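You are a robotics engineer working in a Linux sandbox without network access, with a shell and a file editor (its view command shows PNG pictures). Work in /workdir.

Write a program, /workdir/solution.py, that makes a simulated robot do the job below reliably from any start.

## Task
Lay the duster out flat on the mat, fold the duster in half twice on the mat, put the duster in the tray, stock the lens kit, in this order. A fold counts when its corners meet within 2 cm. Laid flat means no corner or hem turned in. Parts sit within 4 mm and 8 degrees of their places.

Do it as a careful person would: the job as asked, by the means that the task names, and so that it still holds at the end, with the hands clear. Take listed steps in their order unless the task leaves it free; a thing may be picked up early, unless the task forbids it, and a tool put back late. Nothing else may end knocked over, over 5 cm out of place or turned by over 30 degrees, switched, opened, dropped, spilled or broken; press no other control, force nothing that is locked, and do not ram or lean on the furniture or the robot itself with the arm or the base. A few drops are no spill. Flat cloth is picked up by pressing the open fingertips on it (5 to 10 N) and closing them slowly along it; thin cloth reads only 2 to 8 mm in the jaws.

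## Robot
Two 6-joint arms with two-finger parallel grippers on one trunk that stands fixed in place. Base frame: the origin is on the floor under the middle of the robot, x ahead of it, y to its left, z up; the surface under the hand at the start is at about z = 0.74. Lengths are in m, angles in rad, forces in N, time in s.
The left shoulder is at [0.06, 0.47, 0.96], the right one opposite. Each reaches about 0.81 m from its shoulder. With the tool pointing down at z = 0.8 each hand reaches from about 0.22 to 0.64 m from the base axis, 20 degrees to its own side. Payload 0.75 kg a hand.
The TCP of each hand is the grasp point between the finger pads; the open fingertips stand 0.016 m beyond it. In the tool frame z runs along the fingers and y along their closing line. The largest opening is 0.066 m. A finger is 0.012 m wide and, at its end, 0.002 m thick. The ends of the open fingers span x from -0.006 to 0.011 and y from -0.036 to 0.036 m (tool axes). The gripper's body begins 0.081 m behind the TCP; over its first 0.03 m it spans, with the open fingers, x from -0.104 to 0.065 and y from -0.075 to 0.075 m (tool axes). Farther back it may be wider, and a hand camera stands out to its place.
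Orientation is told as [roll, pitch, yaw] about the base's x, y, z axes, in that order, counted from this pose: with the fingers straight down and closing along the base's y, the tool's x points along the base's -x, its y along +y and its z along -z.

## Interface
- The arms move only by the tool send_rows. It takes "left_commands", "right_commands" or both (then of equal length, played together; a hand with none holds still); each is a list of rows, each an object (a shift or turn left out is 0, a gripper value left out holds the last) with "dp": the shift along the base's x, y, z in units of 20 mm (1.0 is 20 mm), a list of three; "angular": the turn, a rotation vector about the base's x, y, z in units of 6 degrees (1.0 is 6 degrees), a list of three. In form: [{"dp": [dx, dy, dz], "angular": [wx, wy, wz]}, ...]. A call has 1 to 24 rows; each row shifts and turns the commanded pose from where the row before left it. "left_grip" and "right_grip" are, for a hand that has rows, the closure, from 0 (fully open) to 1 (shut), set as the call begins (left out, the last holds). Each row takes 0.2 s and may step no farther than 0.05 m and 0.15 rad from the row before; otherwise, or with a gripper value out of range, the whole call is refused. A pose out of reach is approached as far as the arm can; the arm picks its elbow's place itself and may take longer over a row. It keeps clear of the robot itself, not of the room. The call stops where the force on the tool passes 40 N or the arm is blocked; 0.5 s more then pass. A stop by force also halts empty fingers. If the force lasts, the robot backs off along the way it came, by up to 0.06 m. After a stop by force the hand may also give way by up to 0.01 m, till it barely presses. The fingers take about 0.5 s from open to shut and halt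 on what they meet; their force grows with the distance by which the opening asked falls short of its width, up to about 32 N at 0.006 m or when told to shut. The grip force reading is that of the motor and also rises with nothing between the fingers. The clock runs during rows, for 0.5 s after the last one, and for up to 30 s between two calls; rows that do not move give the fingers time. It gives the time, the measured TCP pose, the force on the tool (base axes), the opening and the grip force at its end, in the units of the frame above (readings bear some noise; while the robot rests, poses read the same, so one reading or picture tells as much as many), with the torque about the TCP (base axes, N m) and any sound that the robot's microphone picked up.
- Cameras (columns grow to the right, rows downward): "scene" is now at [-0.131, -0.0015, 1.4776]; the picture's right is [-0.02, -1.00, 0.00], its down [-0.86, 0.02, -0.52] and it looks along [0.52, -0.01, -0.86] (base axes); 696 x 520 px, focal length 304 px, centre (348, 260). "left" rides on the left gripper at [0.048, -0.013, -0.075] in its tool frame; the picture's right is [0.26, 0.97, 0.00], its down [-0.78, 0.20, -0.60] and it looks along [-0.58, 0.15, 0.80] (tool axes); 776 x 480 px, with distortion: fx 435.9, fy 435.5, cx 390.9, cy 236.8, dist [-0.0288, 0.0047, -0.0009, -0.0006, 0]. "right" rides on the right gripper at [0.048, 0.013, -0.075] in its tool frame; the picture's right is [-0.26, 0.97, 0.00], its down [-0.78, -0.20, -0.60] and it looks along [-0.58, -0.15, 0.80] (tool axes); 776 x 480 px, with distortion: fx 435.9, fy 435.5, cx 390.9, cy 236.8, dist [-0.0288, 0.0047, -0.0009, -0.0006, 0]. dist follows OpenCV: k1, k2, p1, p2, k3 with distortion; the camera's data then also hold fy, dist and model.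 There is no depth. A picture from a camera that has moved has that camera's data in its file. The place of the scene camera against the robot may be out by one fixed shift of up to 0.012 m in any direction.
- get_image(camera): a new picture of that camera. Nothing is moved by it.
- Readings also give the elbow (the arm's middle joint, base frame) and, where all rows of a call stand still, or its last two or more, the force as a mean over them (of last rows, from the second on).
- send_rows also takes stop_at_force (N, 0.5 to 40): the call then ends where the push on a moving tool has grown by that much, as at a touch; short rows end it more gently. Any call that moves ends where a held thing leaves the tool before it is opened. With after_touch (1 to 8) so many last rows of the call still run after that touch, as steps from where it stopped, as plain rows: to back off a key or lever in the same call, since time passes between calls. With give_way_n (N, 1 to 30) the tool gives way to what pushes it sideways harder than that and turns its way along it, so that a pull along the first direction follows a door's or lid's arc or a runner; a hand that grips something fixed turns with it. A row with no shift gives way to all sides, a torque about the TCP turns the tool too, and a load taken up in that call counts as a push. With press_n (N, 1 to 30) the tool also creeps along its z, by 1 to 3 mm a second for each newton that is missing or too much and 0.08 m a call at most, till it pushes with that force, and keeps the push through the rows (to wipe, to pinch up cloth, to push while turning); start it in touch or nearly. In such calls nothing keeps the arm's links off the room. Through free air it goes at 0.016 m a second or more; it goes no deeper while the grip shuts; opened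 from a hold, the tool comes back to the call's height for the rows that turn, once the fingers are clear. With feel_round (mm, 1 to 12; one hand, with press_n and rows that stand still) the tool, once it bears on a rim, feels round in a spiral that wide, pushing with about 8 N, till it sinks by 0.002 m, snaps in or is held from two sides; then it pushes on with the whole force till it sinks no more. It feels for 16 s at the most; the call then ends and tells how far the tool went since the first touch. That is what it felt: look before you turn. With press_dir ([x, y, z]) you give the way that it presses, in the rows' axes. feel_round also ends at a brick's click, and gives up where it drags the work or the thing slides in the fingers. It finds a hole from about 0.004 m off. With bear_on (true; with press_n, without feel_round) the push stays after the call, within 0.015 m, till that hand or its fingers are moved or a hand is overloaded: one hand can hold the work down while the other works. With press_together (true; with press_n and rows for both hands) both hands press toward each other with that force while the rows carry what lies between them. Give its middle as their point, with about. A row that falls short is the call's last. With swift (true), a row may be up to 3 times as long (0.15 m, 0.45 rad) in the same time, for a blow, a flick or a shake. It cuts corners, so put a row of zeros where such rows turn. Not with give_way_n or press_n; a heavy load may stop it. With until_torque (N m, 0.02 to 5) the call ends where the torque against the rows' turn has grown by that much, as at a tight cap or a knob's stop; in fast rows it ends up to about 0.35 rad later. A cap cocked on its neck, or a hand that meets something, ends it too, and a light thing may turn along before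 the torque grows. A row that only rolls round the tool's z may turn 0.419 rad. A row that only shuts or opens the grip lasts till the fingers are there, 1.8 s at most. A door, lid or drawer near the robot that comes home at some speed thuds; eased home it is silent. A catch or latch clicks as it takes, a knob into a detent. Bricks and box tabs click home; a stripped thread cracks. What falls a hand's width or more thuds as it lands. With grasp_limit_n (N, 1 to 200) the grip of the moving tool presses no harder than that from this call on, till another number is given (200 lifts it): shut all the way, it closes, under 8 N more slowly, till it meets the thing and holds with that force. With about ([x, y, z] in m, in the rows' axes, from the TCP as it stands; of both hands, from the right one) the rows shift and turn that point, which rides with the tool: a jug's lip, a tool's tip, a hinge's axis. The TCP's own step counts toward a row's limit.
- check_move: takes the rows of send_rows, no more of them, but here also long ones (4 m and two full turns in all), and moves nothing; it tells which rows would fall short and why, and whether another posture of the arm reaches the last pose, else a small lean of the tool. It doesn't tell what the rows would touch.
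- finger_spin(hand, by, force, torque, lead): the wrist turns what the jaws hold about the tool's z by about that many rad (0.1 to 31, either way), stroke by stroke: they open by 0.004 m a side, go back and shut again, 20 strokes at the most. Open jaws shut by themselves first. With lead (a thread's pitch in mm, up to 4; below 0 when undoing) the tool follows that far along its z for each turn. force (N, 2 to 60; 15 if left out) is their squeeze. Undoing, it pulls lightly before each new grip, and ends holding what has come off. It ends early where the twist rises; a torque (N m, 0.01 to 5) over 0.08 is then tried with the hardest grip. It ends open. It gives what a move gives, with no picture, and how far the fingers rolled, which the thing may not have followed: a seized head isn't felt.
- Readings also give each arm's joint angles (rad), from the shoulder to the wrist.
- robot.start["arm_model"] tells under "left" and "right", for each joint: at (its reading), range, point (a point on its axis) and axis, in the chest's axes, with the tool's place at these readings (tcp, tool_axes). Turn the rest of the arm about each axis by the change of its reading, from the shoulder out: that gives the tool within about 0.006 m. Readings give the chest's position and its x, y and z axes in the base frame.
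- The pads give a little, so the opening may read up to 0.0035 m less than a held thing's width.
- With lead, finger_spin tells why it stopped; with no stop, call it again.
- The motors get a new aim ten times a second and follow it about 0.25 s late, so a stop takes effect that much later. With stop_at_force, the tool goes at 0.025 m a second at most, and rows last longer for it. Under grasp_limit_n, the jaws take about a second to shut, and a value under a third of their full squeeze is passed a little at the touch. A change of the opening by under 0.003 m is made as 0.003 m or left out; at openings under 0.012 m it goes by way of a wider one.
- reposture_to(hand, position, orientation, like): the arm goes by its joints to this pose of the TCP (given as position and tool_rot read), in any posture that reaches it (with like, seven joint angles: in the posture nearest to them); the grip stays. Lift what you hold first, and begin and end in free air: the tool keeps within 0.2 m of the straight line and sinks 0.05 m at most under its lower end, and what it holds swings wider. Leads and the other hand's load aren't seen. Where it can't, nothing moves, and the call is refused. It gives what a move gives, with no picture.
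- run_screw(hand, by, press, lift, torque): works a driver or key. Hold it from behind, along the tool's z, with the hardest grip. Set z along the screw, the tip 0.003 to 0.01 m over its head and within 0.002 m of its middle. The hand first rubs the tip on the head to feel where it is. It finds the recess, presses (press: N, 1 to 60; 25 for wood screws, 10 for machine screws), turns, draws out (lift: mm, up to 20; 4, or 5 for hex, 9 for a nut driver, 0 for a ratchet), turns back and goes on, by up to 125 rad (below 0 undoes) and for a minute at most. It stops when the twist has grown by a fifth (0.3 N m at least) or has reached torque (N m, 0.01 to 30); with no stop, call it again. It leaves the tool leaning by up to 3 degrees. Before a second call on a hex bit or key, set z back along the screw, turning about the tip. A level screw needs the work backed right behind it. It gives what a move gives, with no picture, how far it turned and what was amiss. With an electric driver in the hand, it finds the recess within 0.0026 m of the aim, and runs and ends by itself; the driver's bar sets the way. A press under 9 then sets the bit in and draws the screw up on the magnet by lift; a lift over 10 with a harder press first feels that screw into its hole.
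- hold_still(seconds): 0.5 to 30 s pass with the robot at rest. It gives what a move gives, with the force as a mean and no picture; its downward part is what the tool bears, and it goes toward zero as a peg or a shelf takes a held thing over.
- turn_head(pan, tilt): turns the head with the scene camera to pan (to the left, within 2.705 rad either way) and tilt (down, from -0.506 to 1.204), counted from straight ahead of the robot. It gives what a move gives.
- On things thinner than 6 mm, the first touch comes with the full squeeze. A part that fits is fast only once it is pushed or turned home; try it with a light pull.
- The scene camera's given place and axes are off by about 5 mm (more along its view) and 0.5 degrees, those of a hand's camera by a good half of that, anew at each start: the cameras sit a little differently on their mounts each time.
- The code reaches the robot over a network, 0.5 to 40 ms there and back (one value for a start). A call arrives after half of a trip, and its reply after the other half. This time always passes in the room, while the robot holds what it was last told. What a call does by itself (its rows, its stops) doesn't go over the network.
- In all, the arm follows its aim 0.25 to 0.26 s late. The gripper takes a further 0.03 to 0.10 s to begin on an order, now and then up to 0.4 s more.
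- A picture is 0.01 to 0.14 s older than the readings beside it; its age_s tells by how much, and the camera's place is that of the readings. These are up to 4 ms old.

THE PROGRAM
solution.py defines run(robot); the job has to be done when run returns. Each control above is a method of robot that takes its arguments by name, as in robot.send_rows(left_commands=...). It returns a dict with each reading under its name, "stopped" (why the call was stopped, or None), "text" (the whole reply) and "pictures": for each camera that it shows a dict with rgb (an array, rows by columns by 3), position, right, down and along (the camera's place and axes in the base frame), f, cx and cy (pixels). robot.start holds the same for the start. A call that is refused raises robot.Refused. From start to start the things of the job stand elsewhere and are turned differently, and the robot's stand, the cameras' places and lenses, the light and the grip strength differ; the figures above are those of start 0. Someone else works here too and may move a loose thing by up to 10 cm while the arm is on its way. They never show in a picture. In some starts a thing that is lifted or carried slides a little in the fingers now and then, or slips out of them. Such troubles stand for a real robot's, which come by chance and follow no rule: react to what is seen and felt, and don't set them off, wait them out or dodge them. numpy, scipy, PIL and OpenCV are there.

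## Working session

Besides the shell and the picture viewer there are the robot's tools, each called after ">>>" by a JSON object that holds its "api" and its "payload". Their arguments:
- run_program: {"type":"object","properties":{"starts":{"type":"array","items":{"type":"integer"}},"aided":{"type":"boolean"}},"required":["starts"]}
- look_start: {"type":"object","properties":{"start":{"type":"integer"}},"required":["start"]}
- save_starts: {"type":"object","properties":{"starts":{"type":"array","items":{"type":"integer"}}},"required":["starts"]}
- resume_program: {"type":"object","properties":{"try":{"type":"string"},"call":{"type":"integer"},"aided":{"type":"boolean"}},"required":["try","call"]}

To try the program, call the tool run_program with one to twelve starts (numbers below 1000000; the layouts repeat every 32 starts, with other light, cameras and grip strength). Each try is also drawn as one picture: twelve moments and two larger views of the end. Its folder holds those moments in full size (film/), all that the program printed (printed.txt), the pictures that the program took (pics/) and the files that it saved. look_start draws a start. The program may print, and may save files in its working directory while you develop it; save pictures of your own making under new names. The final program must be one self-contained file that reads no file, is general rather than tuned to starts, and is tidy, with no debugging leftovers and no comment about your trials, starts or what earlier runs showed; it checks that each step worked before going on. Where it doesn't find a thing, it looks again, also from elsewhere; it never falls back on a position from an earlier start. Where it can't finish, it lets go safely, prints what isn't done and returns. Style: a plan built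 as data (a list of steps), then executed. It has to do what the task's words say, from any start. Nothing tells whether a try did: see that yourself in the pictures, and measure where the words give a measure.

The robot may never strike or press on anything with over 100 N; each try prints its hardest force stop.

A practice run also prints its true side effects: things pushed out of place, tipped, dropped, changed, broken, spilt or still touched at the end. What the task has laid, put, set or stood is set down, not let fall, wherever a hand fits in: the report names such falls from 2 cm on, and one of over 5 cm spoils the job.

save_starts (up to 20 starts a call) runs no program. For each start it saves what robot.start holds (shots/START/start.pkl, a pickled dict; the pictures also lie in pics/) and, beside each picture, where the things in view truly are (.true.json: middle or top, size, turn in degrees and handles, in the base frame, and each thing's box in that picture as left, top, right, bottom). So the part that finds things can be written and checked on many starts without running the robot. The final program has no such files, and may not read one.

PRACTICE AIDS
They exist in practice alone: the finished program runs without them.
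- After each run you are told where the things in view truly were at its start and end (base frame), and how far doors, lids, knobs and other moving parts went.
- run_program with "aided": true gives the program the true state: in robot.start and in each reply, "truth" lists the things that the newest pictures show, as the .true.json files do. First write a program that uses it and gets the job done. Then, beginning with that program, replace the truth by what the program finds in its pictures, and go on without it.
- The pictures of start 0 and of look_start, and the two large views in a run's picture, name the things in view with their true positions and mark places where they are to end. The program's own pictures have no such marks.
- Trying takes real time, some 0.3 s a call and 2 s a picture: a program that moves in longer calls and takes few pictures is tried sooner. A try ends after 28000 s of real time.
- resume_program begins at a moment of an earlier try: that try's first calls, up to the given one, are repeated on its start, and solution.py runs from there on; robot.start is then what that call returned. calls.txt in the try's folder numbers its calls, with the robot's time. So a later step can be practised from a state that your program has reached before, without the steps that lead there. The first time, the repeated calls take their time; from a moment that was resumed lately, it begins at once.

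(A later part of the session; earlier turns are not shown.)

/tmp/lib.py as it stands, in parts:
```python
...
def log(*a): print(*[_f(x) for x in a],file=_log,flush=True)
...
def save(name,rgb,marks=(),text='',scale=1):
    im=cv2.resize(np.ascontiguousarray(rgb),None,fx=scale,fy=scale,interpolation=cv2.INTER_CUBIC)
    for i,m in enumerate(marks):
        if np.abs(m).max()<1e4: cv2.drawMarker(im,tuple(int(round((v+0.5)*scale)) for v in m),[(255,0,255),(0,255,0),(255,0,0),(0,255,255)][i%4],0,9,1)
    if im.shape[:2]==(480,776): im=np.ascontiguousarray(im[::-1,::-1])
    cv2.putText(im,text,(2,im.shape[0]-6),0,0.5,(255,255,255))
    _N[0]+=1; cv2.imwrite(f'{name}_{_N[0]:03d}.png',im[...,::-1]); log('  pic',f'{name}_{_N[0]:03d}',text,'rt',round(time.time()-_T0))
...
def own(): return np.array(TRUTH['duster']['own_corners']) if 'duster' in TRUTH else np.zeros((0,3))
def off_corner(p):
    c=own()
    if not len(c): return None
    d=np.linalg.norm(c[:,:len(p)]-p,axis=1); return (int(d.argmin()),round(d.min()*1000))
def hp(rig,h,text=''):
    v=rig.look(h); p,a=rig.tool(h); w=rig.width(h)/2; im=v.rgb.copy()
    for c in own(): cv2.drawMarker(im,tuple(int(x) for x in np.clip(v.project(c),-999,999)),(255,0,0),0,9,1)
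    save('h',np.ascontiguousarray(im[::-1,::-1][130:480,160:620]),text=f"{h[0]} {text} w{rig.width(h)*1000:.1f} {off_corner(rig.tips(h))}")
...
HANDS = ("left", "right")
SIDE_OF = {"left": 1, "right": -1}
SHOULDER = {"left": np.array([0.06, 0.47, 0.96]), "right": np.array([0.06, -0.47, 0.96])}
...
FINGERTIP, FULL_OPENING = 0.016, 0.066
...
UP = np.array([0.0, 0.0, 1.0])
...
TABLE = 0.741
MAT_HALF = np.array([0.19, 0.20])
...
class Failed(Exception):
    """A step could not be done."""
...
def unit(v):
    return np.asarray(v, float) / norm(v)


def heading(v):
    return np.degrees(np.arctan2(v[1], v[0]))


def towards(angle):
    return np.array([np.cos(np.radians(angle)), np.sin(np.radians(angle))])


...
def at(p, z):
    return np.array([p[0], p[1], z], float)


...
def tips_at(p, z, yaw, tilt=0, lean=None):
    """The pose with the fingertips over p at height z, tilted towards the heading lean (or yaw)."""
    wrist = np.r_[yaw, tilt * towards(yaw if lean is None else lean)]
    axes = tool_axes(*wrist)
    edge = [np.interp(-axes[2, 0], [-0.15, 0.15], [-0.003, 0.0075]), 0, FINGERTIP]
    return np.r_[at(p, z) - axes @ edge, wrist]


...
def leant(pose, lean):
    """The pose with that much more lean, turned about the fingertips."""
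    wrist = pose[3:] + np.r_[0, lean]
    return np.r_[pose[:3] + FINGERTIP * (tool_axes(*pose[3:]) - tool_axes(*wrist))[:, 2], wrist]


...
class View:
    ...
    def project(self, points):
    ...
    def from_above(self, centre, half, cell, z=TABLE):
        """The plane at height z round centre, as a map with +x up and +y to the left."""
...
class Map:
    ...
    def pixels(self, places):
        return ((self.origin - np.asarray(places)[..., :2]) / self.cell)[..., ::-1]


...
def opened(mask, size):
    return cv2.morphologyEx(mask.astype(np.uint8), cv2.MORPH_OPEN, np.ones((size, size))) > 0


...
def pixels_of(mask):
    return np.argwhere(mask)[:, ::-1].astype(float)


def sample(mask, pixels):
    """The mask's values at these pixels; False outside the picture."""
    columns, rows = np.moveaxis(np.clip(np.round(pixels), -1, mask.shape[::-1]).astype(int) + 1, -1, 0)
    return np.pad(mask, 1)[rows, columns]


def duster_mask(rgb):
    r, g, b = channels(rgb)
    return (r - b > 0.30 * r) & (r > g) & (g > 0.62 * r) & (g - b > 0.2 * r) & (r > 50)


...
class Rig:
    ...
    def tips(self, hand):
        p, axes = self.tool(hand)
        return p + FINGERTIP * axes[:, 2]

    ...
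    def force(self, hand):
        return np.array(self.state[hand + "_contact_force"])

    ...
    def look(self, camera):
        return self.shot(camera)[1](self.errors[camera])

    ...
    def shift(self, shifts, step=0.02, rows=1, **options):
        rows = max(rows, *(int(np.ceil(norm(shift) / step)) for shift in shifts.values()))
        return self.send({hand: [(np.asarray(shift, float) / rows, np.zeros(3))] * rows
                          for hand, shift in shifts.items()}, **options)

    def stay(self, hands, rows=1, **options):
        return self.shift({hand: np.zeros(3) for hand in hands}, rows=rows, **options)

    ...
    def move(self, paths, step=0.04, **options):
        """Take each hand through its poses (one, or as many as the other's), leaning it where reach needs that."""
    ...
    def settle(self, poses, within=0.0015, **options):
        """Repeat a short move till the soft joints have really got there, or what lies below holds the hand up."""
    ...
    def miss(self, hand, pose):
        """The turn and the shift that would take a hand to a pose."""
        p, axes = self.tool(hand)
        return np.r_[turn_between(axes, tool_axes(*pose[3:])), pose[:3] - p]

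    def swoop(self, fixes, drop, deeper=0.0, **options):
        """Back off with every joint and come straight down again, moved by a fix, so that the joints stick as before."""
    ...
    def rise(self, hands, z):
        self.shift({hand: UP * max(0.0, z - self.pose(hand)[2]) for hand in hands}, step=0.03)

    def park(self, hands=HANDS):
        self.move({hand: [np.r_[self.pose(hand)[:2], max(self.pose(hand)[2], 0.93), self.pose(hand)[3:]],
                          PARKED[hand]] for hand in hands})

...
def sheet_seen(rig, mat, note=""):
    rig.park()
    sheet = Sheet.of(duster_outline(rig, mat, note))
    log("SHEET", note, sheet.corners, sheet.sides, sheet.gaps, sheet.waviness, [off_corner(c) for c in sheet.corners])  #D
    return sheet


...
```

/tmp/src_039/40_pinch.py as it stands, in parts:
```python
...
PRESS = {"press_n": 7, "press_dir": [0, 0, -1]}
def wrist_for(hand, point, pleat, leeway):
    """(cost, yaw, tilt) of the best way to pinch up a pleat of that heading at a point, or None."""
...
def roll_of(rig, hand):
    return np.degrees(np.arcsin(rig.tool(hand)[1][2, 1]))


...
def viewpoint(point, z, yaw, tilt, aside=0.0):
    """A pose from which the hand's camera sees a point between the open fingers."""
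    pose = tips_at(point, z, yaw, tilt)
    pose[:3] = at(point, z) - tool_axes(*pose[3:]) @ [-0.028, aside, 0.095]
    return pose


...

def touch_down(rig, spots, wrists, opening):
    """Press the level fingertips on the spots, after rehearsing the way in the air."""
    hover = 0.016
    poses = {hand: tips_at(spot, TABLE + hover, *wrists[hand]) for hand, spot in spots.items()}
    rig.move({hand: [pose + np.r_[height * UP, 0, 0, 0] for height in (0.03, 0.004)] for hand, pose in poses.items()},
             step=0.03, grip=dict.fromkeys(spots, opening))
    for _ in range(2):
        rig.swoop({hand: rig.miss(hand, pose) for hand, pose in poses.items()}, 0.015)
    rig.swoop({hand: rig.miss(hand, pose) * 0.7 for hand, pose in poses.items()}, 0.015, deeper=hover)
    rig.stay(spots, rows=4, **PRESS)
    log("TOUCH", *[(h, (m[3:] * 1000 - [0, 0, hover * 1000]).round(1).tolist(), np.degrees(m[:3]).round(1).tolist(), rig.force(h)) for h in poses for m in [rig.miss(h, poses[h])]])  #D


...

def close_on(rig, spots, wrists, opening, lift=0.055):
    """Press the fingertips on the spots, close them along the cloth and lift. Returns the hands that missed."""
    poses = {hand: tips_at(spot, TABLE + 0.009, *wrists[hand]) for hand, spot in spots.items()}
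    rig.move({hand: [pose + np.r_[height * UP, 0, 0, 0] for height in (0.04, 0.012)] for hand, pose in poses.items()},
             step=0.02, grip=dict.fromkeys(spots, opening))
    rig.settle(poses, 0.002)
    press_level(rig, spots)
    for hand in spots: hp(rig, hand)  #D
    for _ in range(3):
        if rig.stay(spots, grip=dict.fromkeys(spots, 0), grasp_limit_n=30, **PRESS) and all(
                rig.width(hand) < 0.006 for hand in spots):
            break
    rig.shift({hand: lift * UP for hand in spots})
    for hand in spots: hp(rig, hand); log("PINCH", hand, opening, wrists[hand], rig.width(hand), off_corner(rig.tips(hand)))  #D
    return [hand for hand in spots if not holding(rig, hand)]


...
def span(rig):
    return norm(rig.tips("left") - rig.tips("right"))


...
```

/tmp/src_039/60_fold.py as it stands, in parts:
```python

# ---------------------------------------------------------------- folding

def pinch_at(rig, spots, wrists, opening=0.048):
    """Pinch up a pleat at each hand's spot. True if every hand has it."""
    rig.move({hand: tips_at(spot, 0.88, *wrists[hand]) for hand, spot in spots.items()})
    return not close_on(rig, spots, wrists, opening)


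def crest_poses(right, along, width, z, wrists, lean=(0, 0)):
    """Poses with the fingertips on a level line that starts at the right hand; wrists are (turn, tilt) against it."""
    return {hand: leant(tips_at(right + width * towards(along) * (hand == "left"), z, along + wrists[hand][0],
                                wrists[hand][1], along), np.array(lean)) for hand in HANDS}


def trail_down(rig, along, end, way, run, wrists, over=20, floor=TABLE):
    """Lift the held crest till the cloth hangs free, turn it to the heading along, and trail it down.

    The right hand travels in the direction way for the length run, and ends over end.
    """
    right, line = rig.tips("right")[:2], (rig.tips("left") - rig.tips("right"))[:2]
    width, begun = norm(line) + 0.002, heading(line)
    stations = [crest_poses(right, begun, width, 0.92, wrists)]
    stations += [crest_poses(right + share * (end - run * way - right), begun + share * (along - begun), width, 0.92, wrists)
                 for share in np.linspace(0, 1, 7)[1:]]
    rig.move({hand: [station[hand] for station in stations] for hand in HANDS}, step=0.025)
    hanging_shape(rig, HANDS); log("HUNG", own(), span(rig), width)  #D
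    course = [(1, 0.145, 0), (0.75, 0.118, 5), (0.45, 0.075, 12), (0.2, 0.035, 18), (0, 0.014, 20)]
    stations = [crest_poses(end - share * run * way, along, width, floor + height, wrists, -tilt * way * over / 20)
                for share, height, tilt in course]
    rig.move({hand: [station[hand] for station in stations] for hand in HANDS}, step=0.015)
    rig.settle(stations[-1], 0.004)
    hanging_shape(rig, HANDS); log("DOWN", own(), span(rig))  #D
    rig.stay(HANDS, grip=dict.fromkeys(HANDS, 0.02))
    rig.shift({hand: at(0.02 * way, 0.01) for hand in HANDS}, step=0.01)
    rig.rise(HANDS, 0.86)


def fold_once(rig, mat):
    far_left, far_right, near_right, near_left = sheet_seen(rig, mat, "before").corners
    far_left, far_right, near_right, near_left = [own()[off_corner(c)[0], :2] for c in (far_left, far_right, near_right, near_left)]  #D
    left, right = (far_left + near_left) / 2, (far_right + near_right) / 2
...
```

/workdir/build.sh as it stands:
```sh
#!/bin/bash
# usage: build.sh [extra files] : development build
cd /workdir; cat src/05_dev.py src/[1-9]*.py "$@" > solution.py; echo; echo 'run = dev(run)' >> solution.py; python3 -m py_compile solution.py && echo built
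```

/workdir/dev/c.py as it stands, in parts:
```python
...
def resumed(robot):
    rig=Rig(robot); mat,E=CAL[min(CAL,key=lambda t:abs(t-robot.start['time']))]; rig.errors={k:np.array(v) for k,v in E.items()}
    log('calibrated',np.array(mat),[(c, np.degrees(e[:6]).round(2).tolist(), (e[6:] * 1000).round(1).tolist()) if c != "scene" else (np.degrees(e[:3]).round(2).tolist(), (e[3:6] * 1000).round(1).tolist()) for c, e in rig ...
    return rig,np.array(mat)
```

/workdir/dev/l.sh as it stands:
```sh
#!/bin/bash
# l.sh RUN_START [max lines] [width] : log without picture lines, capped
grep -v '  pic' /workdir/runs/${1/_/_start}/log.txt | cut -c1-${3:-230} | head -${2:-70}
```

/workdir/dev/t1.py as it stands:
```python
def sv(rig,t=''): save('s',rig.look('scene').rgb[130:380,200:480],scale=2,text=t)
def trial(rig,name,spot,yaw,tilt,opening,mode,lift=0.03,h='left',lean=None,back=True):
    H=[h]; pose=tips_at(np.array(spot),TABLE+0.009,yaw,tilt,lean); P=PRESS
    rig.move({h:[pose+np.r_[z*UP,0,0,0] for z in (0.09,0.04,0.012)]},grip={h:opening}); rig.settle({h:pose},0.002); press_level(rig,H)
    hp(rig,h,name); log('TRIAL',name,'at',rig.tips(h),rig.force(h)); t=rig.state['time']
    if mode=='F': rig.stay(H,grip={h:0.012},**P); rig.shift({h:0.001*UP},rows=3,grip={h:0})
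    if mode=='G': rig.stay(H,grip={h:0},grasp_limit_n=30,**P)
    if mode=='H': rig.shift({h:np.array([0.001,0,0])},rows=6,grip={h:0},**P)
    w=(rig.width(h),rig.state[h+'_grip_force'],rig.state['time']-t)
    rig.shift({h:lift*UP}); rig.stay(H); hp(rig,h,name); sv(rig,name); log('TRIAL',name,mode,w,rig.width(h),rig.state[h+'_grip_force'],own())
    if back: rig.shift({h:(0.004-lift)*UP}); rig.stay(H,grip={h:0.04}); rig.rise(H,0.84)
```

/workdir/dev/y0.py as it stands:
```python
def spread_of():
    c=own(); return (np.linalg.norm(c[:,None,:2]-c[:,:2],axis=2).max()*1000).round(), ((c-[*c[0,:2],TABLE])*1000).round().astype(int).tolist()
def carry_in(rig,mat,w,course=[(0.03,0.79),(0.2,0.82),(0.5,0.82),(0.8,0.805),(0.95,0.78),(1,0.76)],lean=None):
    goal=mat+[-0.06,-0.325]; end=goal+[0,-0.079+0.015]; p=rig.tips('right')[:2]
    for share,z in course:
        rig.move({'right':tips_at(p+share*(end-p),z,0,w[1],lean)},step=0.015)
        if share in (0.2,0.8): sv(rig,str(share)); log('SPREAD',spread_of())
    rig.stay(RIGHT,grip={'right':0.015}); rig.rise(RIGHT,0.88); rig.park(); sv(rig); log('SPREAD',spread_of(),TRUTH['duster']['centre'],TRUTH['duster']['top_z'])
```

```bash
cd /workdir && cat > dev/y4.py <<'EOF'
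RIGHT=['right']
def take_arch(rig,spot,tilt=20,opening=0.055):
    pose=tips_at(spot,TABLE+0.006,0,tilt)
    rig.move({'right':[pose+np.r_[z*UP,0,0,0] for z in (0.1,0.05,0.015)]},grip={'right':opening})
    rig.settle({'right':pose},0.002); hp(rig,'right')
    rig.stay(RIGHT,grip={'right':0},grasp_limit_n=30); rig.stay(RIGHT,rows=3); hp(rig,'right'); log('SPREAD closed',spread_of())
def run(robot):
    rig,mat=resumed(robot); log('SPREAD',spread_of())
    spot=np.array([0.332,0.068]); take_arch(rig,spot)
    goal=mat+[-0.06,-0.325]
    if MODE=='A':
        end=goal-[0.072,0]
        rig.move({'right':[tips_at(spot+[0.02,0],0.80,0,15),tips_at(spot+[0.08,0],0.93,0,5)]},step=0.02); sv(rig,'hung'); log('SPREAD',spread_of())
        rig.move({'right':tips_at(end+[0.165,0],0.93,0,5)},step=0.02)
        for sh,z,t in [(1,0.15,5),(0.8,0.125,10),(0.45,0.08,20),(0.2,0.04,28),(0,0.012,30)]:
            rig.move({'right':tips_at(end+[0.165*sh,0],TABLE+0.003+z,0,t)},step=0.015)
            if sh in (0.8,0): sv(rig,str(sh)); log('SPREAD',spread_of())
    else:
        end=goal-[0,0.068]
        for p,z,yaw in [(spot+[0,-0.02],0.775,15),(spot+[0.03,-0.07],0.80,50),(np.array([goal[0],-0.06]),0.815,85),(np.array([goal[0],-0.13]),0.81,90),(end+[0,0.015],0.785,90),(end,0.757,90)]:
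            rig.move({'right':tips_at(p,z,yaw,20)},step=0.015); sv(rig,str(z)); log('SPREAD',spread_of())
    rig.stay(RIGHT,grip={'right':0.02}); rig.rise(RIGHT,0.88); rig.park(); sv(rig); log('SPREAD',spread_of(),TRUTH['duster'])
EOF
echo "MODE='A'" > /tmp/p.py; ./build.sh dev/c.py dev/t1.py dev/y0.py /tmp/p.py dev/y4.py
```

```text
built
```

>>> {"api": "resume_program", "payload": {"try": "045_start1", "call": 203, "aided": true}}

```text
start 1: the program ran to its end; ended at 319 s after 21 calls; force stops 0; side effects: none; picture: runs/047_start1/film.png
truly, at the start (base frame, m): duster middle [0.448, 0.166, 0.763], its own corners [[0.369, 0.222, 0.741], [0.459, 0.182, 0.742], [0.532, 0.06, 0.741], [0.54, 0.192, 0.742]], 20% lying open; mat top [0.463, 0.189, 0.741], turned -90.0 degrees; tray top [0.403, -0.136, 0.744], turned -90.0 degrees; lens spray bottle middle [0.439, -0.324, 0.788], turned 95.0 degrees; lens brush middle [0.584, -0.278, 0.79], turned -62.0 degrees; air blower middle [0.647, -0.208, 0.79], turned 89.0 degrees; swab tube middle [0.651, -0.292, 0.78], turned 47.0 degrees; tray middle [0.435, -0.136, 0.752], turned -90.0 degrees
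truly, at the end (base frame, m): duster middle [0.392, -0.134, 0.757], its own corners [[0.47, -0.065, 0.745], [0.434, -0.156, 0.744], [0.454, -0.065, 0.749], [0.472, -0.073, 0.746]], 21% lying open; mat top [0.463, 0.189, 0.741], turned -90.0 degrees; tray top [0.403, -0.138, 0.744], turned -91.0 degrees; lens spray bottle middle [0.439, -0.324, 0.788], turned 95.0 degrees; lens brush middle [0.584, -0.278, 0.79], turned -62.0 degrees; air blower middle [0.647, -0.208, 0.79], turned 89.0 degrees; swab tube middle [0.651, -0.292, 0.78], turned 47.0 degrees; thumb nut middle [0.348, 0.534, 0.747], turned -90.0 degrees; thumb nut middle [0.423, 0.534, 0.747], turned -90.0 degrees; thumb nut middle [0.383, 0.599, 0.747], turned -90.0 degrees; screw terminal middle [0.323, 0.684, 0.756], turned -90.0 degrees; screw terminal middle [0.323, 0.716, 0.756], turned -90.0 degrees; supply module middle [0.473, 0.644, 0.761], turned -95.0 degrees; tray middle [0.435, -0.138, 0.752], turned -91.0 degrees; clamp bar middle [0.538, 0.539, 0.744], turned 0.0 degrees
```

```bash
cd /workdir && echo "MODE='B'" > /tmp/p.py; ./build.sh dev/c.py dev/t1.py dev/y0.py /tmp/p.py dev/y4.py
```

```text
built
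```

>>> {"api": "resume_program", "payload": {"try": "045_start1", "call": 203, "aided": true}}

```text
start 1: the program ran to its end; ended at 317 s after 23 calls; force stops 0; side effects: none; picture: runs/048_start1/film.png
truly, at the start (base frame, m): duster middle [0.448, 0.166, 0.763], its own corners [[0.369, 0.222, 0.741], [0.459, 0.182, 0.742], [0.532, 0.06, 0.741], [0.54, 0.192, 0.742]], 20% lying open; mat top [0.463, 0.189, 0.741], turned -90.0 degrees; tray top [0.403, -0.136, 0.744], turned -90.0 degrees; lens spray bottle middle [0.439, -0.324, 0.788], turned 95.0 degrees; lens brush middle [0.584, -0.278, 0.79], turned -62.0 degrees; air blower middle [0.647, -0.208, 0.79], turned 89.0 degrees; swab tube middle [0.651, -0.292, 0.78], turned 47.0 degrees; tray middle [0.435, -0.136, 0.752], turned -90.0 degrees
truly, at the end (base frame, m): duster middle [0.405, -0.14, 0.756], its own corners [[0.337, -0.065, 0.745], [0.337, -0.093, 0.745], [0.337, -0.081, 0.75], [0.342, -0.064, 0.75]], 20% lying open; mat top [0.463, 0.189, 0.741], turned -90.0 degrees; tray top [0.403, -0.138, 0.744], turned -91.0 degrees; lens spray bottle middle [0.439, -0.324, 0.788], turned 95.0 degrees; lens brush middle [0.584, -0.278, 0.79], turned -62.0 degrees; air blower middle [0.647, -0.208, 0.79], turned 89.0 degrees; swab tube middle [0.651, -0.292, 0.78], turned 47.0 degrees; thumb nut middle [0.348, 0.534, 0.747], turned -90.0 degrees; thumb nut middle [0.423, 0.534, 0.747], turned -90.0 degrees; thumb nut middle [0.383, 0.599, 0.747], turned -90.0 degrees; screw terminal middle [0.323, 0.684, 0.756], turned -90.0 degrees; screw terminal middle [0.323, 0.716, 0.756], turned -90.0 degrees; supply module middle [0.473, 0.644, 0.761], turned -95.0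 degrees; clamp bar middle [0.538, 0.539, 0.744], turned 0.0 degrees; tray middle [0.435, -0.138, 0.752], turned -91.0 degrees
```

```bash
cd /workdir && grep -h 'SPREAD\|Error' runs/047_start1/log.txt runs/048_start1/log.txt | cut -c1-400; python3 dev/m.py 047_1,048_1 5 330 s,h
```

```text
SPREAD [38.0, [[0, 0, 0], [-31, -5, 2], [7, -10, 2], [2, -4, 3]]]
SPREAD closed [34.0, [[0, 0, 0], [-31, -7, 3], [3, -12, 6], [3, -8, 5]]]
SPREAD [28.0, [[0, 0, 55], [-3, -15, 61], [0, 12, 75], [8, 11, 64]]]
SPREAD [66.0, [[0, 0, 25], [-16, -63, 25], [7, -3, 22], [11, -3, 18]]]
SPREAD [98.0, [[0, 0, 5], [-33, -92, 3], [-17, -1, 7], [2, -9, 5]]]
SPREAD [98.0, [[0, 0, 4], [-36, -91, 3], [-16, 0, 8], [2, -8, 5]]] {'name': 'duster', 'centre': [0.392, -0.134, 0.757], 'corners': [[0.304, -0.105, 0.758], [0.315, -0.174, 0.755], [0.444, -0.221, 0.756], [0.47, -0.065, 0.745]], 'top_z': 0.793, 'own_corners': [[0.47, -0.065, 0.745], [0.434, -0.156, 0.744], [0.454, -0.065, 0.749], [0.472, -0.073, 0.746]], 'lies_open': 0.21}
SPREAD [38.0, [[0, 0, 0], [-31, -5, 2], [7, -10, 2], [2, -4, 3]]]
SPREAD closed [35.0, [[0, 0, 0], [-31, -8, 3], [4, -12, 5], [3, -8, 5]]]
SPREAD [32.0, [[0, 0, 0], [-29, -10, 0], [-5, -10, 4], [3, -7, 2]]]
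SPREAD [35.0, [[0, 0, 0], [-22, -25, 0], [-4, -14, 3], [6, -4, 1]]]
SPREAD [31.0, [[0, 0, 0], [-3, -30, 0], [3, -16, 3], [5, 0, 1]]]
SPREAD [28.0, [[0, 0, 20], [2, -26, 23], [2, -16, 26], [4, 2, 22]]]
SPREAD [28.0, [[0, 0, 4], [3, -27, 4], [3, -16, 9], [5, 1, 8]]]
SPREAD [29.0, [[0, 0, 4], [2, -28, 4], [2, -17, 9], [5, 1, 8]]]
SPREAD [29.0, [[0, 0, 4], [0, -28, 4], [0, -16, 9], [5, 1, 9]]] {'name': 'duster', 'centre': [0.405, -0.14, 0.756], 'corners': [[0.337, -0.065, 0.745], [0.379, -0.229, 0.758], [0.45, -0.218, 0.753], [0.49, -0.084, 0.752]], 'top_z': 0.79, 'own_corners': [[0.337, -0.065, 0.745], [0.337, -0.093, 0.745], [0.337, -0.081, 0.75], [0.342, -0.064, 0.75]], 'lies_open': 0.2}
(1650, 1176)
```

View /workdir/pics/a.png

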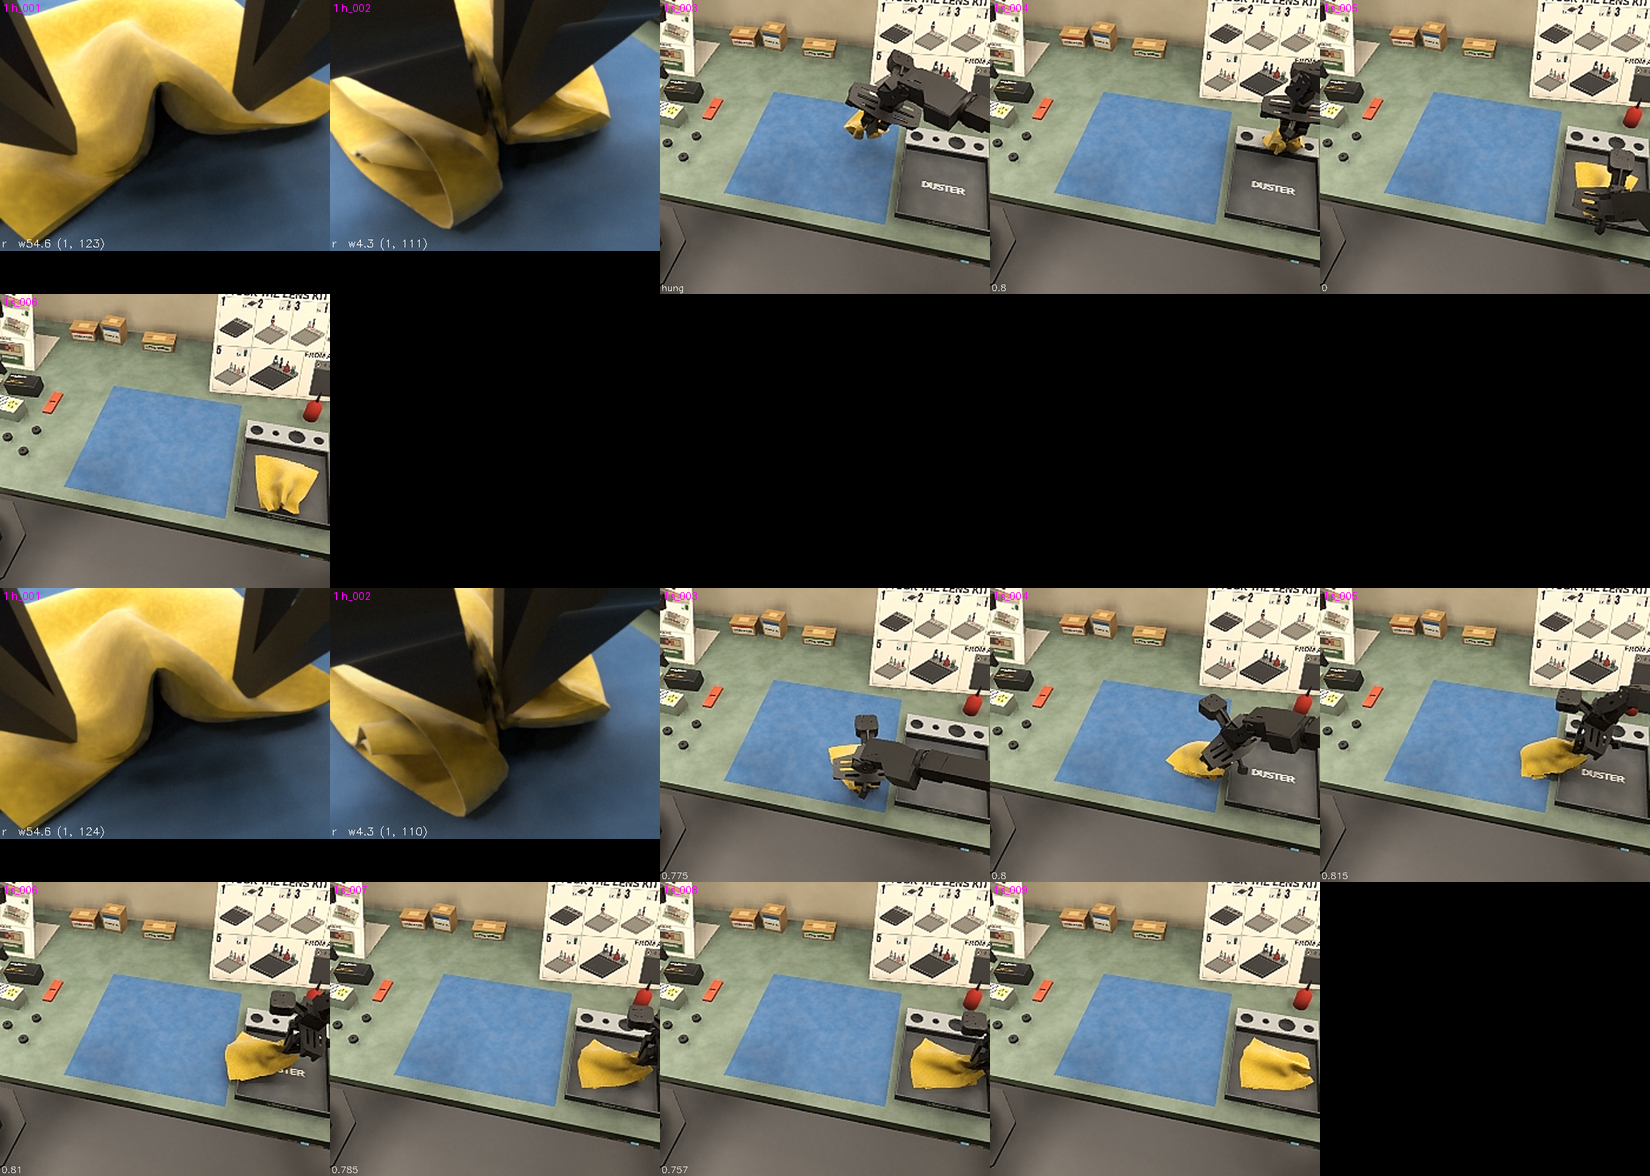

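```bash
cd /workdir && cp -r src /tmp/src_048 && python3 - <<'EOF'
import re
p='src/40_pinch.py'; s=open(p).read()
a=s.index('def touch_down'); b=s.index('def close_on')
s=s[:a]+'''def touch_down(rig, spots, wrists, opening, within=0.0015):
    """Press the level fingertips on the spots, after rehearsing the way in the air; land again where they miss."""
    hover = 0.016
    poses = {hand: tips_at(spot, TABLE + hover, *wrists[hand]) for hand, spot in spots.items()}
    rig.move({hand: [pose + np.r_[height * UP, 0, 0, 0] for height in (0.03, 0.004)] for hand, pose in poses.items()},
             step=0.03, grip=dict.fromkeys(spots, opening))
    for _ in range(2):
        rig.swoop({hand: rig.miss(hand, pose) for hand, pose in poses.items()}, 0.015)
    fixes, drop, deeper = {hand: rig.miss(hand, pose) * 0.7 for hand, pose in poses.items()}, 0.015, hover
    for attempt in range(6):
        rig.swoop(fixes, drop, deeper)
        rig.stay(fixes, rows=4, **PRESS)
        misses = {hand: rig.miss(hand, poses[hand]) * [1, 1, 1, 1, 1, 0] for hand in fixes}
        log("TOUCH", *[(h, (m[3:5] * 1000).round(1).tolist(), np.degrees(m[:3]).round(1).tolist(), rig.force(h)) for h, m in misses.items()])  #D
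        fixes = {hand: miss for hand, miss in misses.items()
                 if max(norm(miss[3:]), 0.002 * abs(roll_of(rig, hand))) > within * (1 + 0.15 * attempt)}
        drop, deeper = 0.021, 0.0
        if not fixes:
            break


def shut_on(rig, hands):
    for hand in hands: hp(rig, hand)  #D
    for _ in range(3):
        if rig.stay(hands, grip=dict.fromkeys(hands, 0), grasp_limit_n=30, **PRESS) and all(
                rig.width(hand) < 0.006 for hand in hands):
            break
    for hand in hands: hp(rig, hand); log("SHUT", hand, rig.tips(hand), own())  #D


'''+s[b:]
open(p,'w').write(s)
open('src/60_fold.py','w').write('''

# ---------------------------------------------------------------- folding

STAGGER = 0.008


def look_closely(rig, points, wrists):
    """A picture from each hand of its point on the table."""
    rig.rise(points, 0.83)
    rig.move({hand: viewpoint(point, TABLE + 0.02, *wrists[hand]) for hand, point in points.items()},
             grip=dict.fromkeys(points, FULL_OPENING))
    rig.stay(points)
    return {hand: rig.look(hand) for hand in points}


def corner_in(view, point, outward):
    """The cloth's outermost place near a point."""
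    chart = view.from_above(point, 0.04, 0.0005, TABLE + 0.002)
    places = chart.places(pixels_of(opened(duster_mask(chart.rgb), 3)))
    if len(places) < 200:
        raise Failed("the duster is not where it was")
    corner = places[np.argsort(places @ outward)[-6:]].mean(0)
    save("p", chart.rgb, chart.pixels(np.array([point, corner])), f"{off_corner(corner)}"); log("CORNER", point, corner, ((corner - own()[off_corner(corner)[0], :2]) * 1000).round(1))  #D
    return corner


def side_middles(rig, sheet, wrists):
    """The middles of the sheet's left and right side, each from its hand's close looks at the ends."""
    ends = {hand: [] for hand in HANDS}
    for picks in ({"left": 0, "right": 2}, {"left": 3, "right": 1}):
        views = look_closely(rig, {hand: sheet.corners[i] for hand, i in picks.items()}, wrists)
        for hand, i in picks.items():
            outward = sum(unit(sheet.corners[i] - sheet.corners[(i + step) % 4]) for step in (-1, 1))
            ends[hand].append(corner_in(views[hand], sheet.corners[i], outward))
    return {hand: np.mean(ends[hand], axis=0) for hand in HANDS}


def border_in(view, point, outward):
    """Where the cloth ends, on a line through a point near its border."""
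    line = point + np.arange(-0.025, 0.02, 0.0003)[:, None] * outward
    cloth = sample(duster_mask(view.rgb), view.project(np.c_[line, np.full(len(line), TABLE + 0.001)]))
    if not cloth[0] or cloth[-1]:
        raise Failed("the duster's edge is not where it was")
    border = line[np.flatnonzero(cloth)[-1]]
    chart = view.from_above(point, 0.04, 0.0003, TABLE + 0.001); save("p", chart.rgb, chart.pixels(np.array([point, border]))); log("BORDER", point, border)  #D
    return border


def crest_poses(right, along, width, z, wrists, lean=(0, 0)):
    """Poses with the fingertips on a level line that starts at the right hand; wrists are (turn, tilt) against it."""
    return {hand: leant(tips_at(right + width * towards(along) * (hand == "left"), z, along + wrists[hand][0],
                                wrists[hand][1], along), np.array(lean)) for hand in HANDS}


def trail_down(rig, along, end, way, run, wrists, over):
    """Lift the held crest till the cloth hangs free, turn it to the heading along, and trail it down.

    The right hand travels in the direction way for the length run, and ends over end.
    """
    right, line = rig.tips("right")[:2], (rig.tips("left") - rig.tips("right"))[:2]
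    width, begun = norm(line) + 0.002, heading(line)
    stations = [crest_poses(right, begun, width, 0.92, wrists)]
    stations += [crest_poses(right + share * (end - run * way - right), begun + share * (along - begun), width, 0.92, wrists)
                 for share in np.linspace(0, 1, 7)[1:]]
    rig.move({hand: [station[hand] for station in stations] for hand in HANDS}, step=0.025)
    log("HUNG", own(), span(rig), width)  #D
    course = [(1, 0.145, 0), (0.75, 0.118, 0.25), (0.45, 0.075, 0.6), (0.2, 0.035, 0.9), (0, 0.012, 1)]
    stations = [crest_poses(end - share * run * way, along, width, TABLE + height, wrists, -tilt * over * way)
                for share, height, tilt in course]
    rig.move({hand: [station[hand] for station in stations] for hand in HANDS}, step=0.015)
    rig.move(stations[-1])
    log("DOWN", own(), span(rig))  #D


def leave_crest(rig, way):
    rig.stay(HANDS, grip=dict.fromkeys(HANDS, 0.02))
    rig.shift({hand: at(0.02 * way, 0.012) for hand in HANDS}, step=0.01)
    rig.rise(HANDS, 0.86)


def fold_once(rig, mat):
    """Lift the duster by its middle and lay it down doubled, with the lower hem showing on the left."""
    sheet = sheet_seen(rig, mat, "before")
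    along = heading(np.sum(sheet.corners * [[1], [-1], [-1], [1]], axis=0))
    tilt = wrist_for("right", sheet.corners[1:3].mean(0) + 0.012 * towards(along), along, 0)[2]
    wrists = {"left": (along, 10), "right": (along, max(tilt, 10))}
    middles = side_middles(rig, sheet, wrists)
    views = look_closely(rig, middles, wrists)
    spots = {hand: border_in(views[hand], middles[hand], SIDE_OF[hand] * towards(along))
             - 0.011 * SIDE_OF[hand] * towards(along) + STAGGER / 2 * towards(along + 90) for hand in HANDS}
    touch_down(rig, spots, wrists, 0.048)
    shut_on(rig, HANDS)
    near = mat[0] - MAT_HALF[0] + 0.03
    reached = SHOULDER["left"][1] - np.sqrt(0.69 ** 2 - (near + span(rig) - SHOULDER["left"][0]) ** 2)
    end = np.array([near, max(mat[1] - MAT_HALF[1] + 0.03, reached)])
    trail_down(rig, 0, end, towards(-90), min(0.2, 0.275 - end[1]), {"left": (0, 10), "right": (0, 10)}, 20)
    leave_crest(rig, towards(-90))


def fold_twice(rig, mat):
    """Lift the doubled duster by its middle, the left hand on the lower hem, and lay it down in four."""
    sheet = sheet_seen(rig, mat, "once")
    along = heading(np.sum(sheet.corners * [[1], [-1], [-1], [1]], axis=0))
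    wrists = {"left": (along - 180, 30), "right": (along, 32)}
    middles = side_middles(rig, sheet, wrists)
    views = look_closely(rig, middles, wrists)
    spots = {hand: border_in(views[hand], middles[hand], SIDE_OF[hand] * towards(along))
             - depth * SIDE_OF[hand] * towards(along) for hand, depth in zip(HANDS, DEPTHS)}
    log("MARK", _calls[0])  #D
    touch_down(rig, spots, wrists, 0.046)
    for hands in ORDER:
        shut_on(rig, hands)
    end = np.array([mat[0] - 0.13, rig.tips("right")[1]])
    trail_down(rig, 90, end, towards(180), 0.2, {"left": (-180, -35), "right": (0, 35)}, 8)
''')
EOF
cat > dev/y5.py <<'EOF'
DEPTHS=(0.001,0.002); ORDER=[['left'],['right']]; MAXCALLS[0]=200
def run(robot):
    rig,mat=resumed(robot); fold_once(rig,mat); log('MARK',_calls[0]); fold_twice(rig,mat); log('MARK',_calls[0]); leave_crest(rig,towards(180)); sheet_seen(rig,mat,'twice'); sv(rig); log('SPREAD',spread_of())
EOF
./build.sh dev/c.py dev/t1.py dev/y0.py dev/y5.py
```

```text
built
```

>>> {"api": "resume_program", "payload": {"try": "024_start1", "call": 134, "aided": true}}

```text
start 1: the program ran to its end; ended at 297 s after 76 calls; force stops 0; side effects: none; picture: runs/049_start1/film.png
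truly, at the start (base frame, m): duster middle [0.448, 0.166, 0.763], its own corners [[0.369, 0.222, 0.741], [0.459, 0.182, 0.742], [0.532, 0.06, 0.741], [0.54, 0.192, 0.742]], 20% lying open; mat top [0.463, 0.189, 0.741], turned -90.0 degrees; tray top [0.403, -0.136, 0.744], turned -90.0 degrees; lens spray bottle middle [0.439, -0.324, 0.788], turned 95.0 degrees; lens brush middle [0.584, -0.278, 0.79], turned -62.0 degrees; air blower middle [0.647, -0.208, 0.79], turned 89.0 degrees; swab tube middle [0.651, -0.292, 0.78], turned 47.0 degrees; tray middle [0.435, -0.136, 0.752], turned -90.0 degrees
truly, at the end (base frame, m): duster middle [0.4, 0.096, 0.744], its own corners [[0.474, 0.184, 0.741], [0.488, 0.124, 0.742], [0.457, 0.172, 0.745], [0.472, 0.184, 0.745]], 28% lying open; mat top [0.463, 0.189, 0.741], turned -90.0 degrees; tray top [0.403, -0.138, 0.744], turned -91.0 degrees; lens spray bottle middle [0.439, -0.324, 0.788], turned 95.0 degrees; lens brush middle [0.584, -0.278, 0.79], turned -62.0 degrees; air blower middle [0.647, -0.208, 0.79], turned 89.0 degrees; swab tube middle [0.651, -0.292, 0.78], turned 47.0 degrees; thumb nut middle [0.348, 0.534, 0.747], turned -90.0 degrees; thumb nut middle [0.423, 0.534, 0.747], turned -90.0 degrees; thumb nut middle [0.383, 0.599, 0.747], turned -90.0 degrees; screw terminal middle [0.323, 0.684, 0.756], turned -90.0 degrees; screw terminal middle [0.323, 0.716, 0.756], turned -90.0 degrees; supply module middle [0.473, 0.644, 0.761], turned -95.0 degrees; clamp bar middle [0.538, 0.539, 0.744], turned 0.0 degrees; tray middle [0.435, -0.138, 0.752], turned -91.0 degrees
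```

```bash
cd /workdir && dev/l.sh 049_1 200 220 | grep -v '^  >' | head -60; python3 dev/m.py 049_1 7 230 p,h,v,s
```

```text
calibrated [0.461, 0.189] [[[0.05, -0.12, 0.11], [-8.3, 0.6, 5.0]], ['left', [1.33, -0.38, 0.01, -2.41, 1.55, -2.09], [6.1, -0.4, -6.5]], ['right', [0.02, -0.58, 0.73, 0.16, -0.22, -0.05], [4.1, 0.7, -1.0]]] rms
TOP before A=0.1005 [[[0.591, -0.004, 0.744], [0.274, -0.003, 0.741], [0.278, 0.313, 0.741], [0.594, 0.304, 0.742]], 0.99, 0.75]
SHEET before [[0.588, 0.307], [0.58, -0.006], [0.264, -0.004], [0.271, 0.317]] [0.313, 0.316, 0.321, 0.316] [0.002, 0.001, 0.006, 0.006] 0.0107 [[3, 7], [0, 12], [1, 10], [2, 7]]
CORNER [0.588, 0.307] [0.589, 0.305] [-5.1, 1.2]
CORNER [0.264, -0.004] [0.224, -0.027] [-50.0, -23.6]
CORNER [0.271, 0.317] [0.275, 0.309] [-3.1, -4.2]
CORNER [0.58, -0.006] [0.59, 0.002] [-1.5, 5.8]
BORDER [0.432, 0.307] [0.432, 0.31]
BORDER [0.407, -0.012] [0.407, -0.001]
TOUCH ['left', [1.6, -0.4], [-0.2, -0.3, 0.1], [-4.5, 0.9, 7.5]] ['right', [-1.5, -1.9], [-0.6, 0.6, -0.1], [-4.1, -8.4, 10.3]]
TOUCH ['left', [0.6, -0.5], [-0.0, 0.1, -0.2], [-5.0, 0.8, 9.8]] ['right', [0.7, -0.2], [0.2, -0.2, 0.0], [-3.6, -6.0, 7.6]]
SHUT left [0.43, 0.307, 0.745] [[0.576, -0.007, 0.741], [0.293, -0.005, 0.741], [0.289, 0.312, 0.741], [0.575, 0.31, 0.742]]
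SHUT right [0.401, 0.02, 0.746] [[0.576, -0.007, 0.741], [0.293, -0.005, 0.741], [0.289, 0.312, 0.741], [0.575, 0.31, 0.742]]
HUNG [[0.309, 0.186, 0.741], [0.284, 0.269, 0.815], [0.58, 0.226, 0.755], [0.614, 0.222, 0.752]] 0.2867 0.2901
DOWN [[0.307, 0.196, 0.741], [0.277, 0.135, 0.742], [0.591, 0.159, 0.741], [0.619, 0.148, 0.747]] 0.2892
MARK 37
TOP once A=0.0528 [[[0.307, 0.196, 0.741], [0.278, 0.135, 0.742], [0.589, 0.161, 0.741], [0.619, 0.148, 0.747]], 0.54, 0.759]
SHEET once [[0.62, 0.153], [0.595, 0.02], [0.283, 0.014], [0.274, 0.203]] [0.135, 0.312, 0.189, 0.35] [0.006, 0.007, 0.002, 0.031] 0.0238 [[3, 6], [3, 130], [1, 121], [0, 34]]
CORNER [0.62, 0.153] [0.618, 0.141] [-0.7, -6.9]
CORNER [0.283, 0.014] [0.286, 0.024] [7.6, -110.9]
CORNER [0.274, 0.203] [0.307, 0.195] [-0.4, -1.2]
CORNER [0.595, 0.02] [0.586, 0.016] [-32.6, -131.9]
BORDER [0.462, 0.168] [0.463, 0.179]
BORDER [0.436, 0.02] [0.437, 0.037]
MARK 54
TOUCH ['left', [0.6, 0.8], [0.2, -0.3, -0.0], [-4.6, 4.6, 9.2]] ['right', [-1.6, -3.0], [-0.7, 0.3, 0.2], [-2.7, -3.9, 7.5]]
TOUCH ['right', [0.0, -1.0], [-0.3, 0.2, 0.1], [-2.8, -5.4, 7.8]]
SHUT left [0.462, 0.168, 0.748] [[0.328, 0.205, 0.741], [0.285, 0.143, 0.741], [0.579, 0.167, 0.743], [0.605, 0.16, 0.745]]
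SHUT right [0.438, 0.049, 0.749] [[0.327, 0.203, 0.741], [0.29, 0.139, 0.741], [0.578, 0.16, 0.744], [0.604, 0.157, 0.747]]
HUNG [[0.54, 0.18, 0.765], [0.52, 0.127, 0.755], [0.565, 0.162, 0.784], [0.561, 0.185, 0.774]] 0.1131 0.1236
DOWN [[0.474, 0.185, 0.742], [0.488, 0.124, 0.742], [0.46, 0.168, 0.744], [0.471, 0.183, 0.747]] 0.1141
MARK 70
TOP twice A=0.0267 [[[0.474, 0.184, 0.741], [0.488, 0.124, 0.742], [0.457, 0.172, 0.745], [0.472, 0.184, 0.745]], 0.28, 0.767]
SHEET twice [[0.471, 0.184], [0.484, 0.004], [0.315, 0.023], [0.321, 0.182]] [0.18, 0.169, 0.159, 0.15] [0.004, 0.016, 0.007, 0.001] 0.0119 [[3, 1], [1, 120], [1, 200], [2, 136]]
SPREAD [62.0, [[0, 0, 0], [14, -60, 1], [-17, -12, 4], [-2, 0, 4]]]
(1610, 920)
```

View /workdir/pics/a.png

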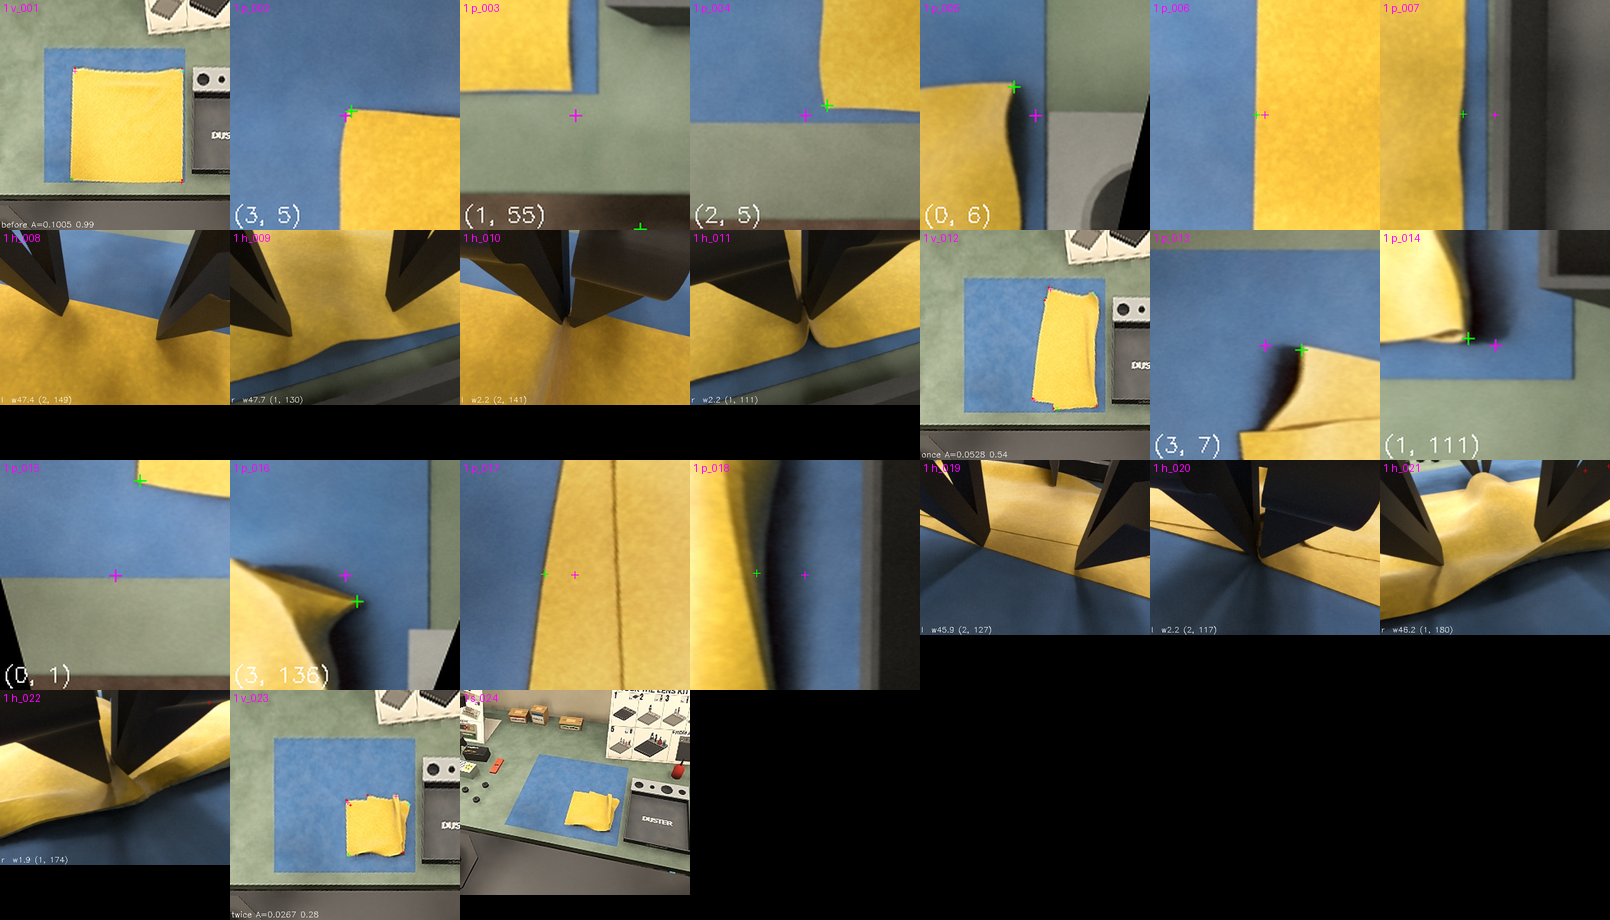

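```bash
cd /workdir && sed -i 's/places = chart.places(pixels_of(opened(duster_mask(chart.rgb), 3)))/places = chart.places(pixels_of(largest(opened(duster_mask(chart.rgb), 3))))/; s/chart = view.from_above(point, 0.04, 0.0005, TABLE + 0.002)/chart = view.from_above(point - 0.02 * unit(outward), 0.04, 0.0005, TABLE + 0.002)/' src/60_fold.py && ./build.sh dev/c.py dev/t1.py dev/y0.py dev/y5.py
```

```text
built
```

>>> {"api": "resume_program", "payload": {"try": "024_start1", "call": 134, "aided": true}}

```text
start 1: the program ran to its end; ended at 293 s after 78 calls; force stops 0; side effects: none; picture: runs/050_start1/film.png
truly, at the start (base frame, m): duster middle [0.448, 0.166, 0.763], its own corners [[0.369, 0.222, 0.741], [0.459, 0.182, 0.742], [0.532, 0.06, 0.741], [0.54, 0.192, 0.742]], 20% lying open; mat top [0.463, 0.189, 0.741], turned -90.0 degrees; tray top [0.403, -0.136, 0.744], turned -90.0 degrees; lens spray bottle middle [0.439, -0.324, 0.788], turned 95.0 degrees; lens brush middle [0.584, -0.278, 0.79], turned -62.0 degrees; air blower middle [0.647, -0.208, 0.79], turned 89.0 degrees; swab tube middle [0.651, -0.292, 0.78], turned 47.0 degrees; tray middle [0.435, -0.136, 0.752], turned -90.0 degrees
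truly, at the end (base frame, m): duster middle [0.409, 0.071, 0.752], its own corners [[0.426, 0.107, 0.741], [0.473, 0.152, 0.741], [0.47, 0.156, 0.741], [0.507, 0.092, 0.742]], 28% lying open; mat top [0.463, 0.189, 0.741], turned -90.0 degrees; tray top [0.403, -0.138, 0.744], turned -91.0 degrees; lens spray bottle middle [0.439, -0.324, 0.788], turned 95.0 degrees; lens brush middle [0.584, -0.278, 0.79], turned -62.0 degrees; air blower middle [0.647, -0.208, 0.79], turned 89.0 degrees; swab tube middle [0.651, -0.292, 0.78], turned 47.0 degrees; thumb nut middle [0.348, 0.534, 0.747], turned -90.0 degrees; thumb nut middle [0.423, 0.534, 0.747], turned -90.0 degrees; thumb nut middle [0.383, 0.599, 0.747], turned -90.0 degrees; screw terminal middle [0.323, 0.684, 0.756], turned -90.0 degrees; screw terminal middle [0.323, 0.716, 0.756], turned -90.0 degrees; supply module middle [0.473, 0.644, 0.761], turned -95.0 degrees; clamp bar middle [0.538, 0.539, 0.744], turned 0.0 degrees; tray middle [0.435, -0.138, 0.752], turned -91.0 degrees
```

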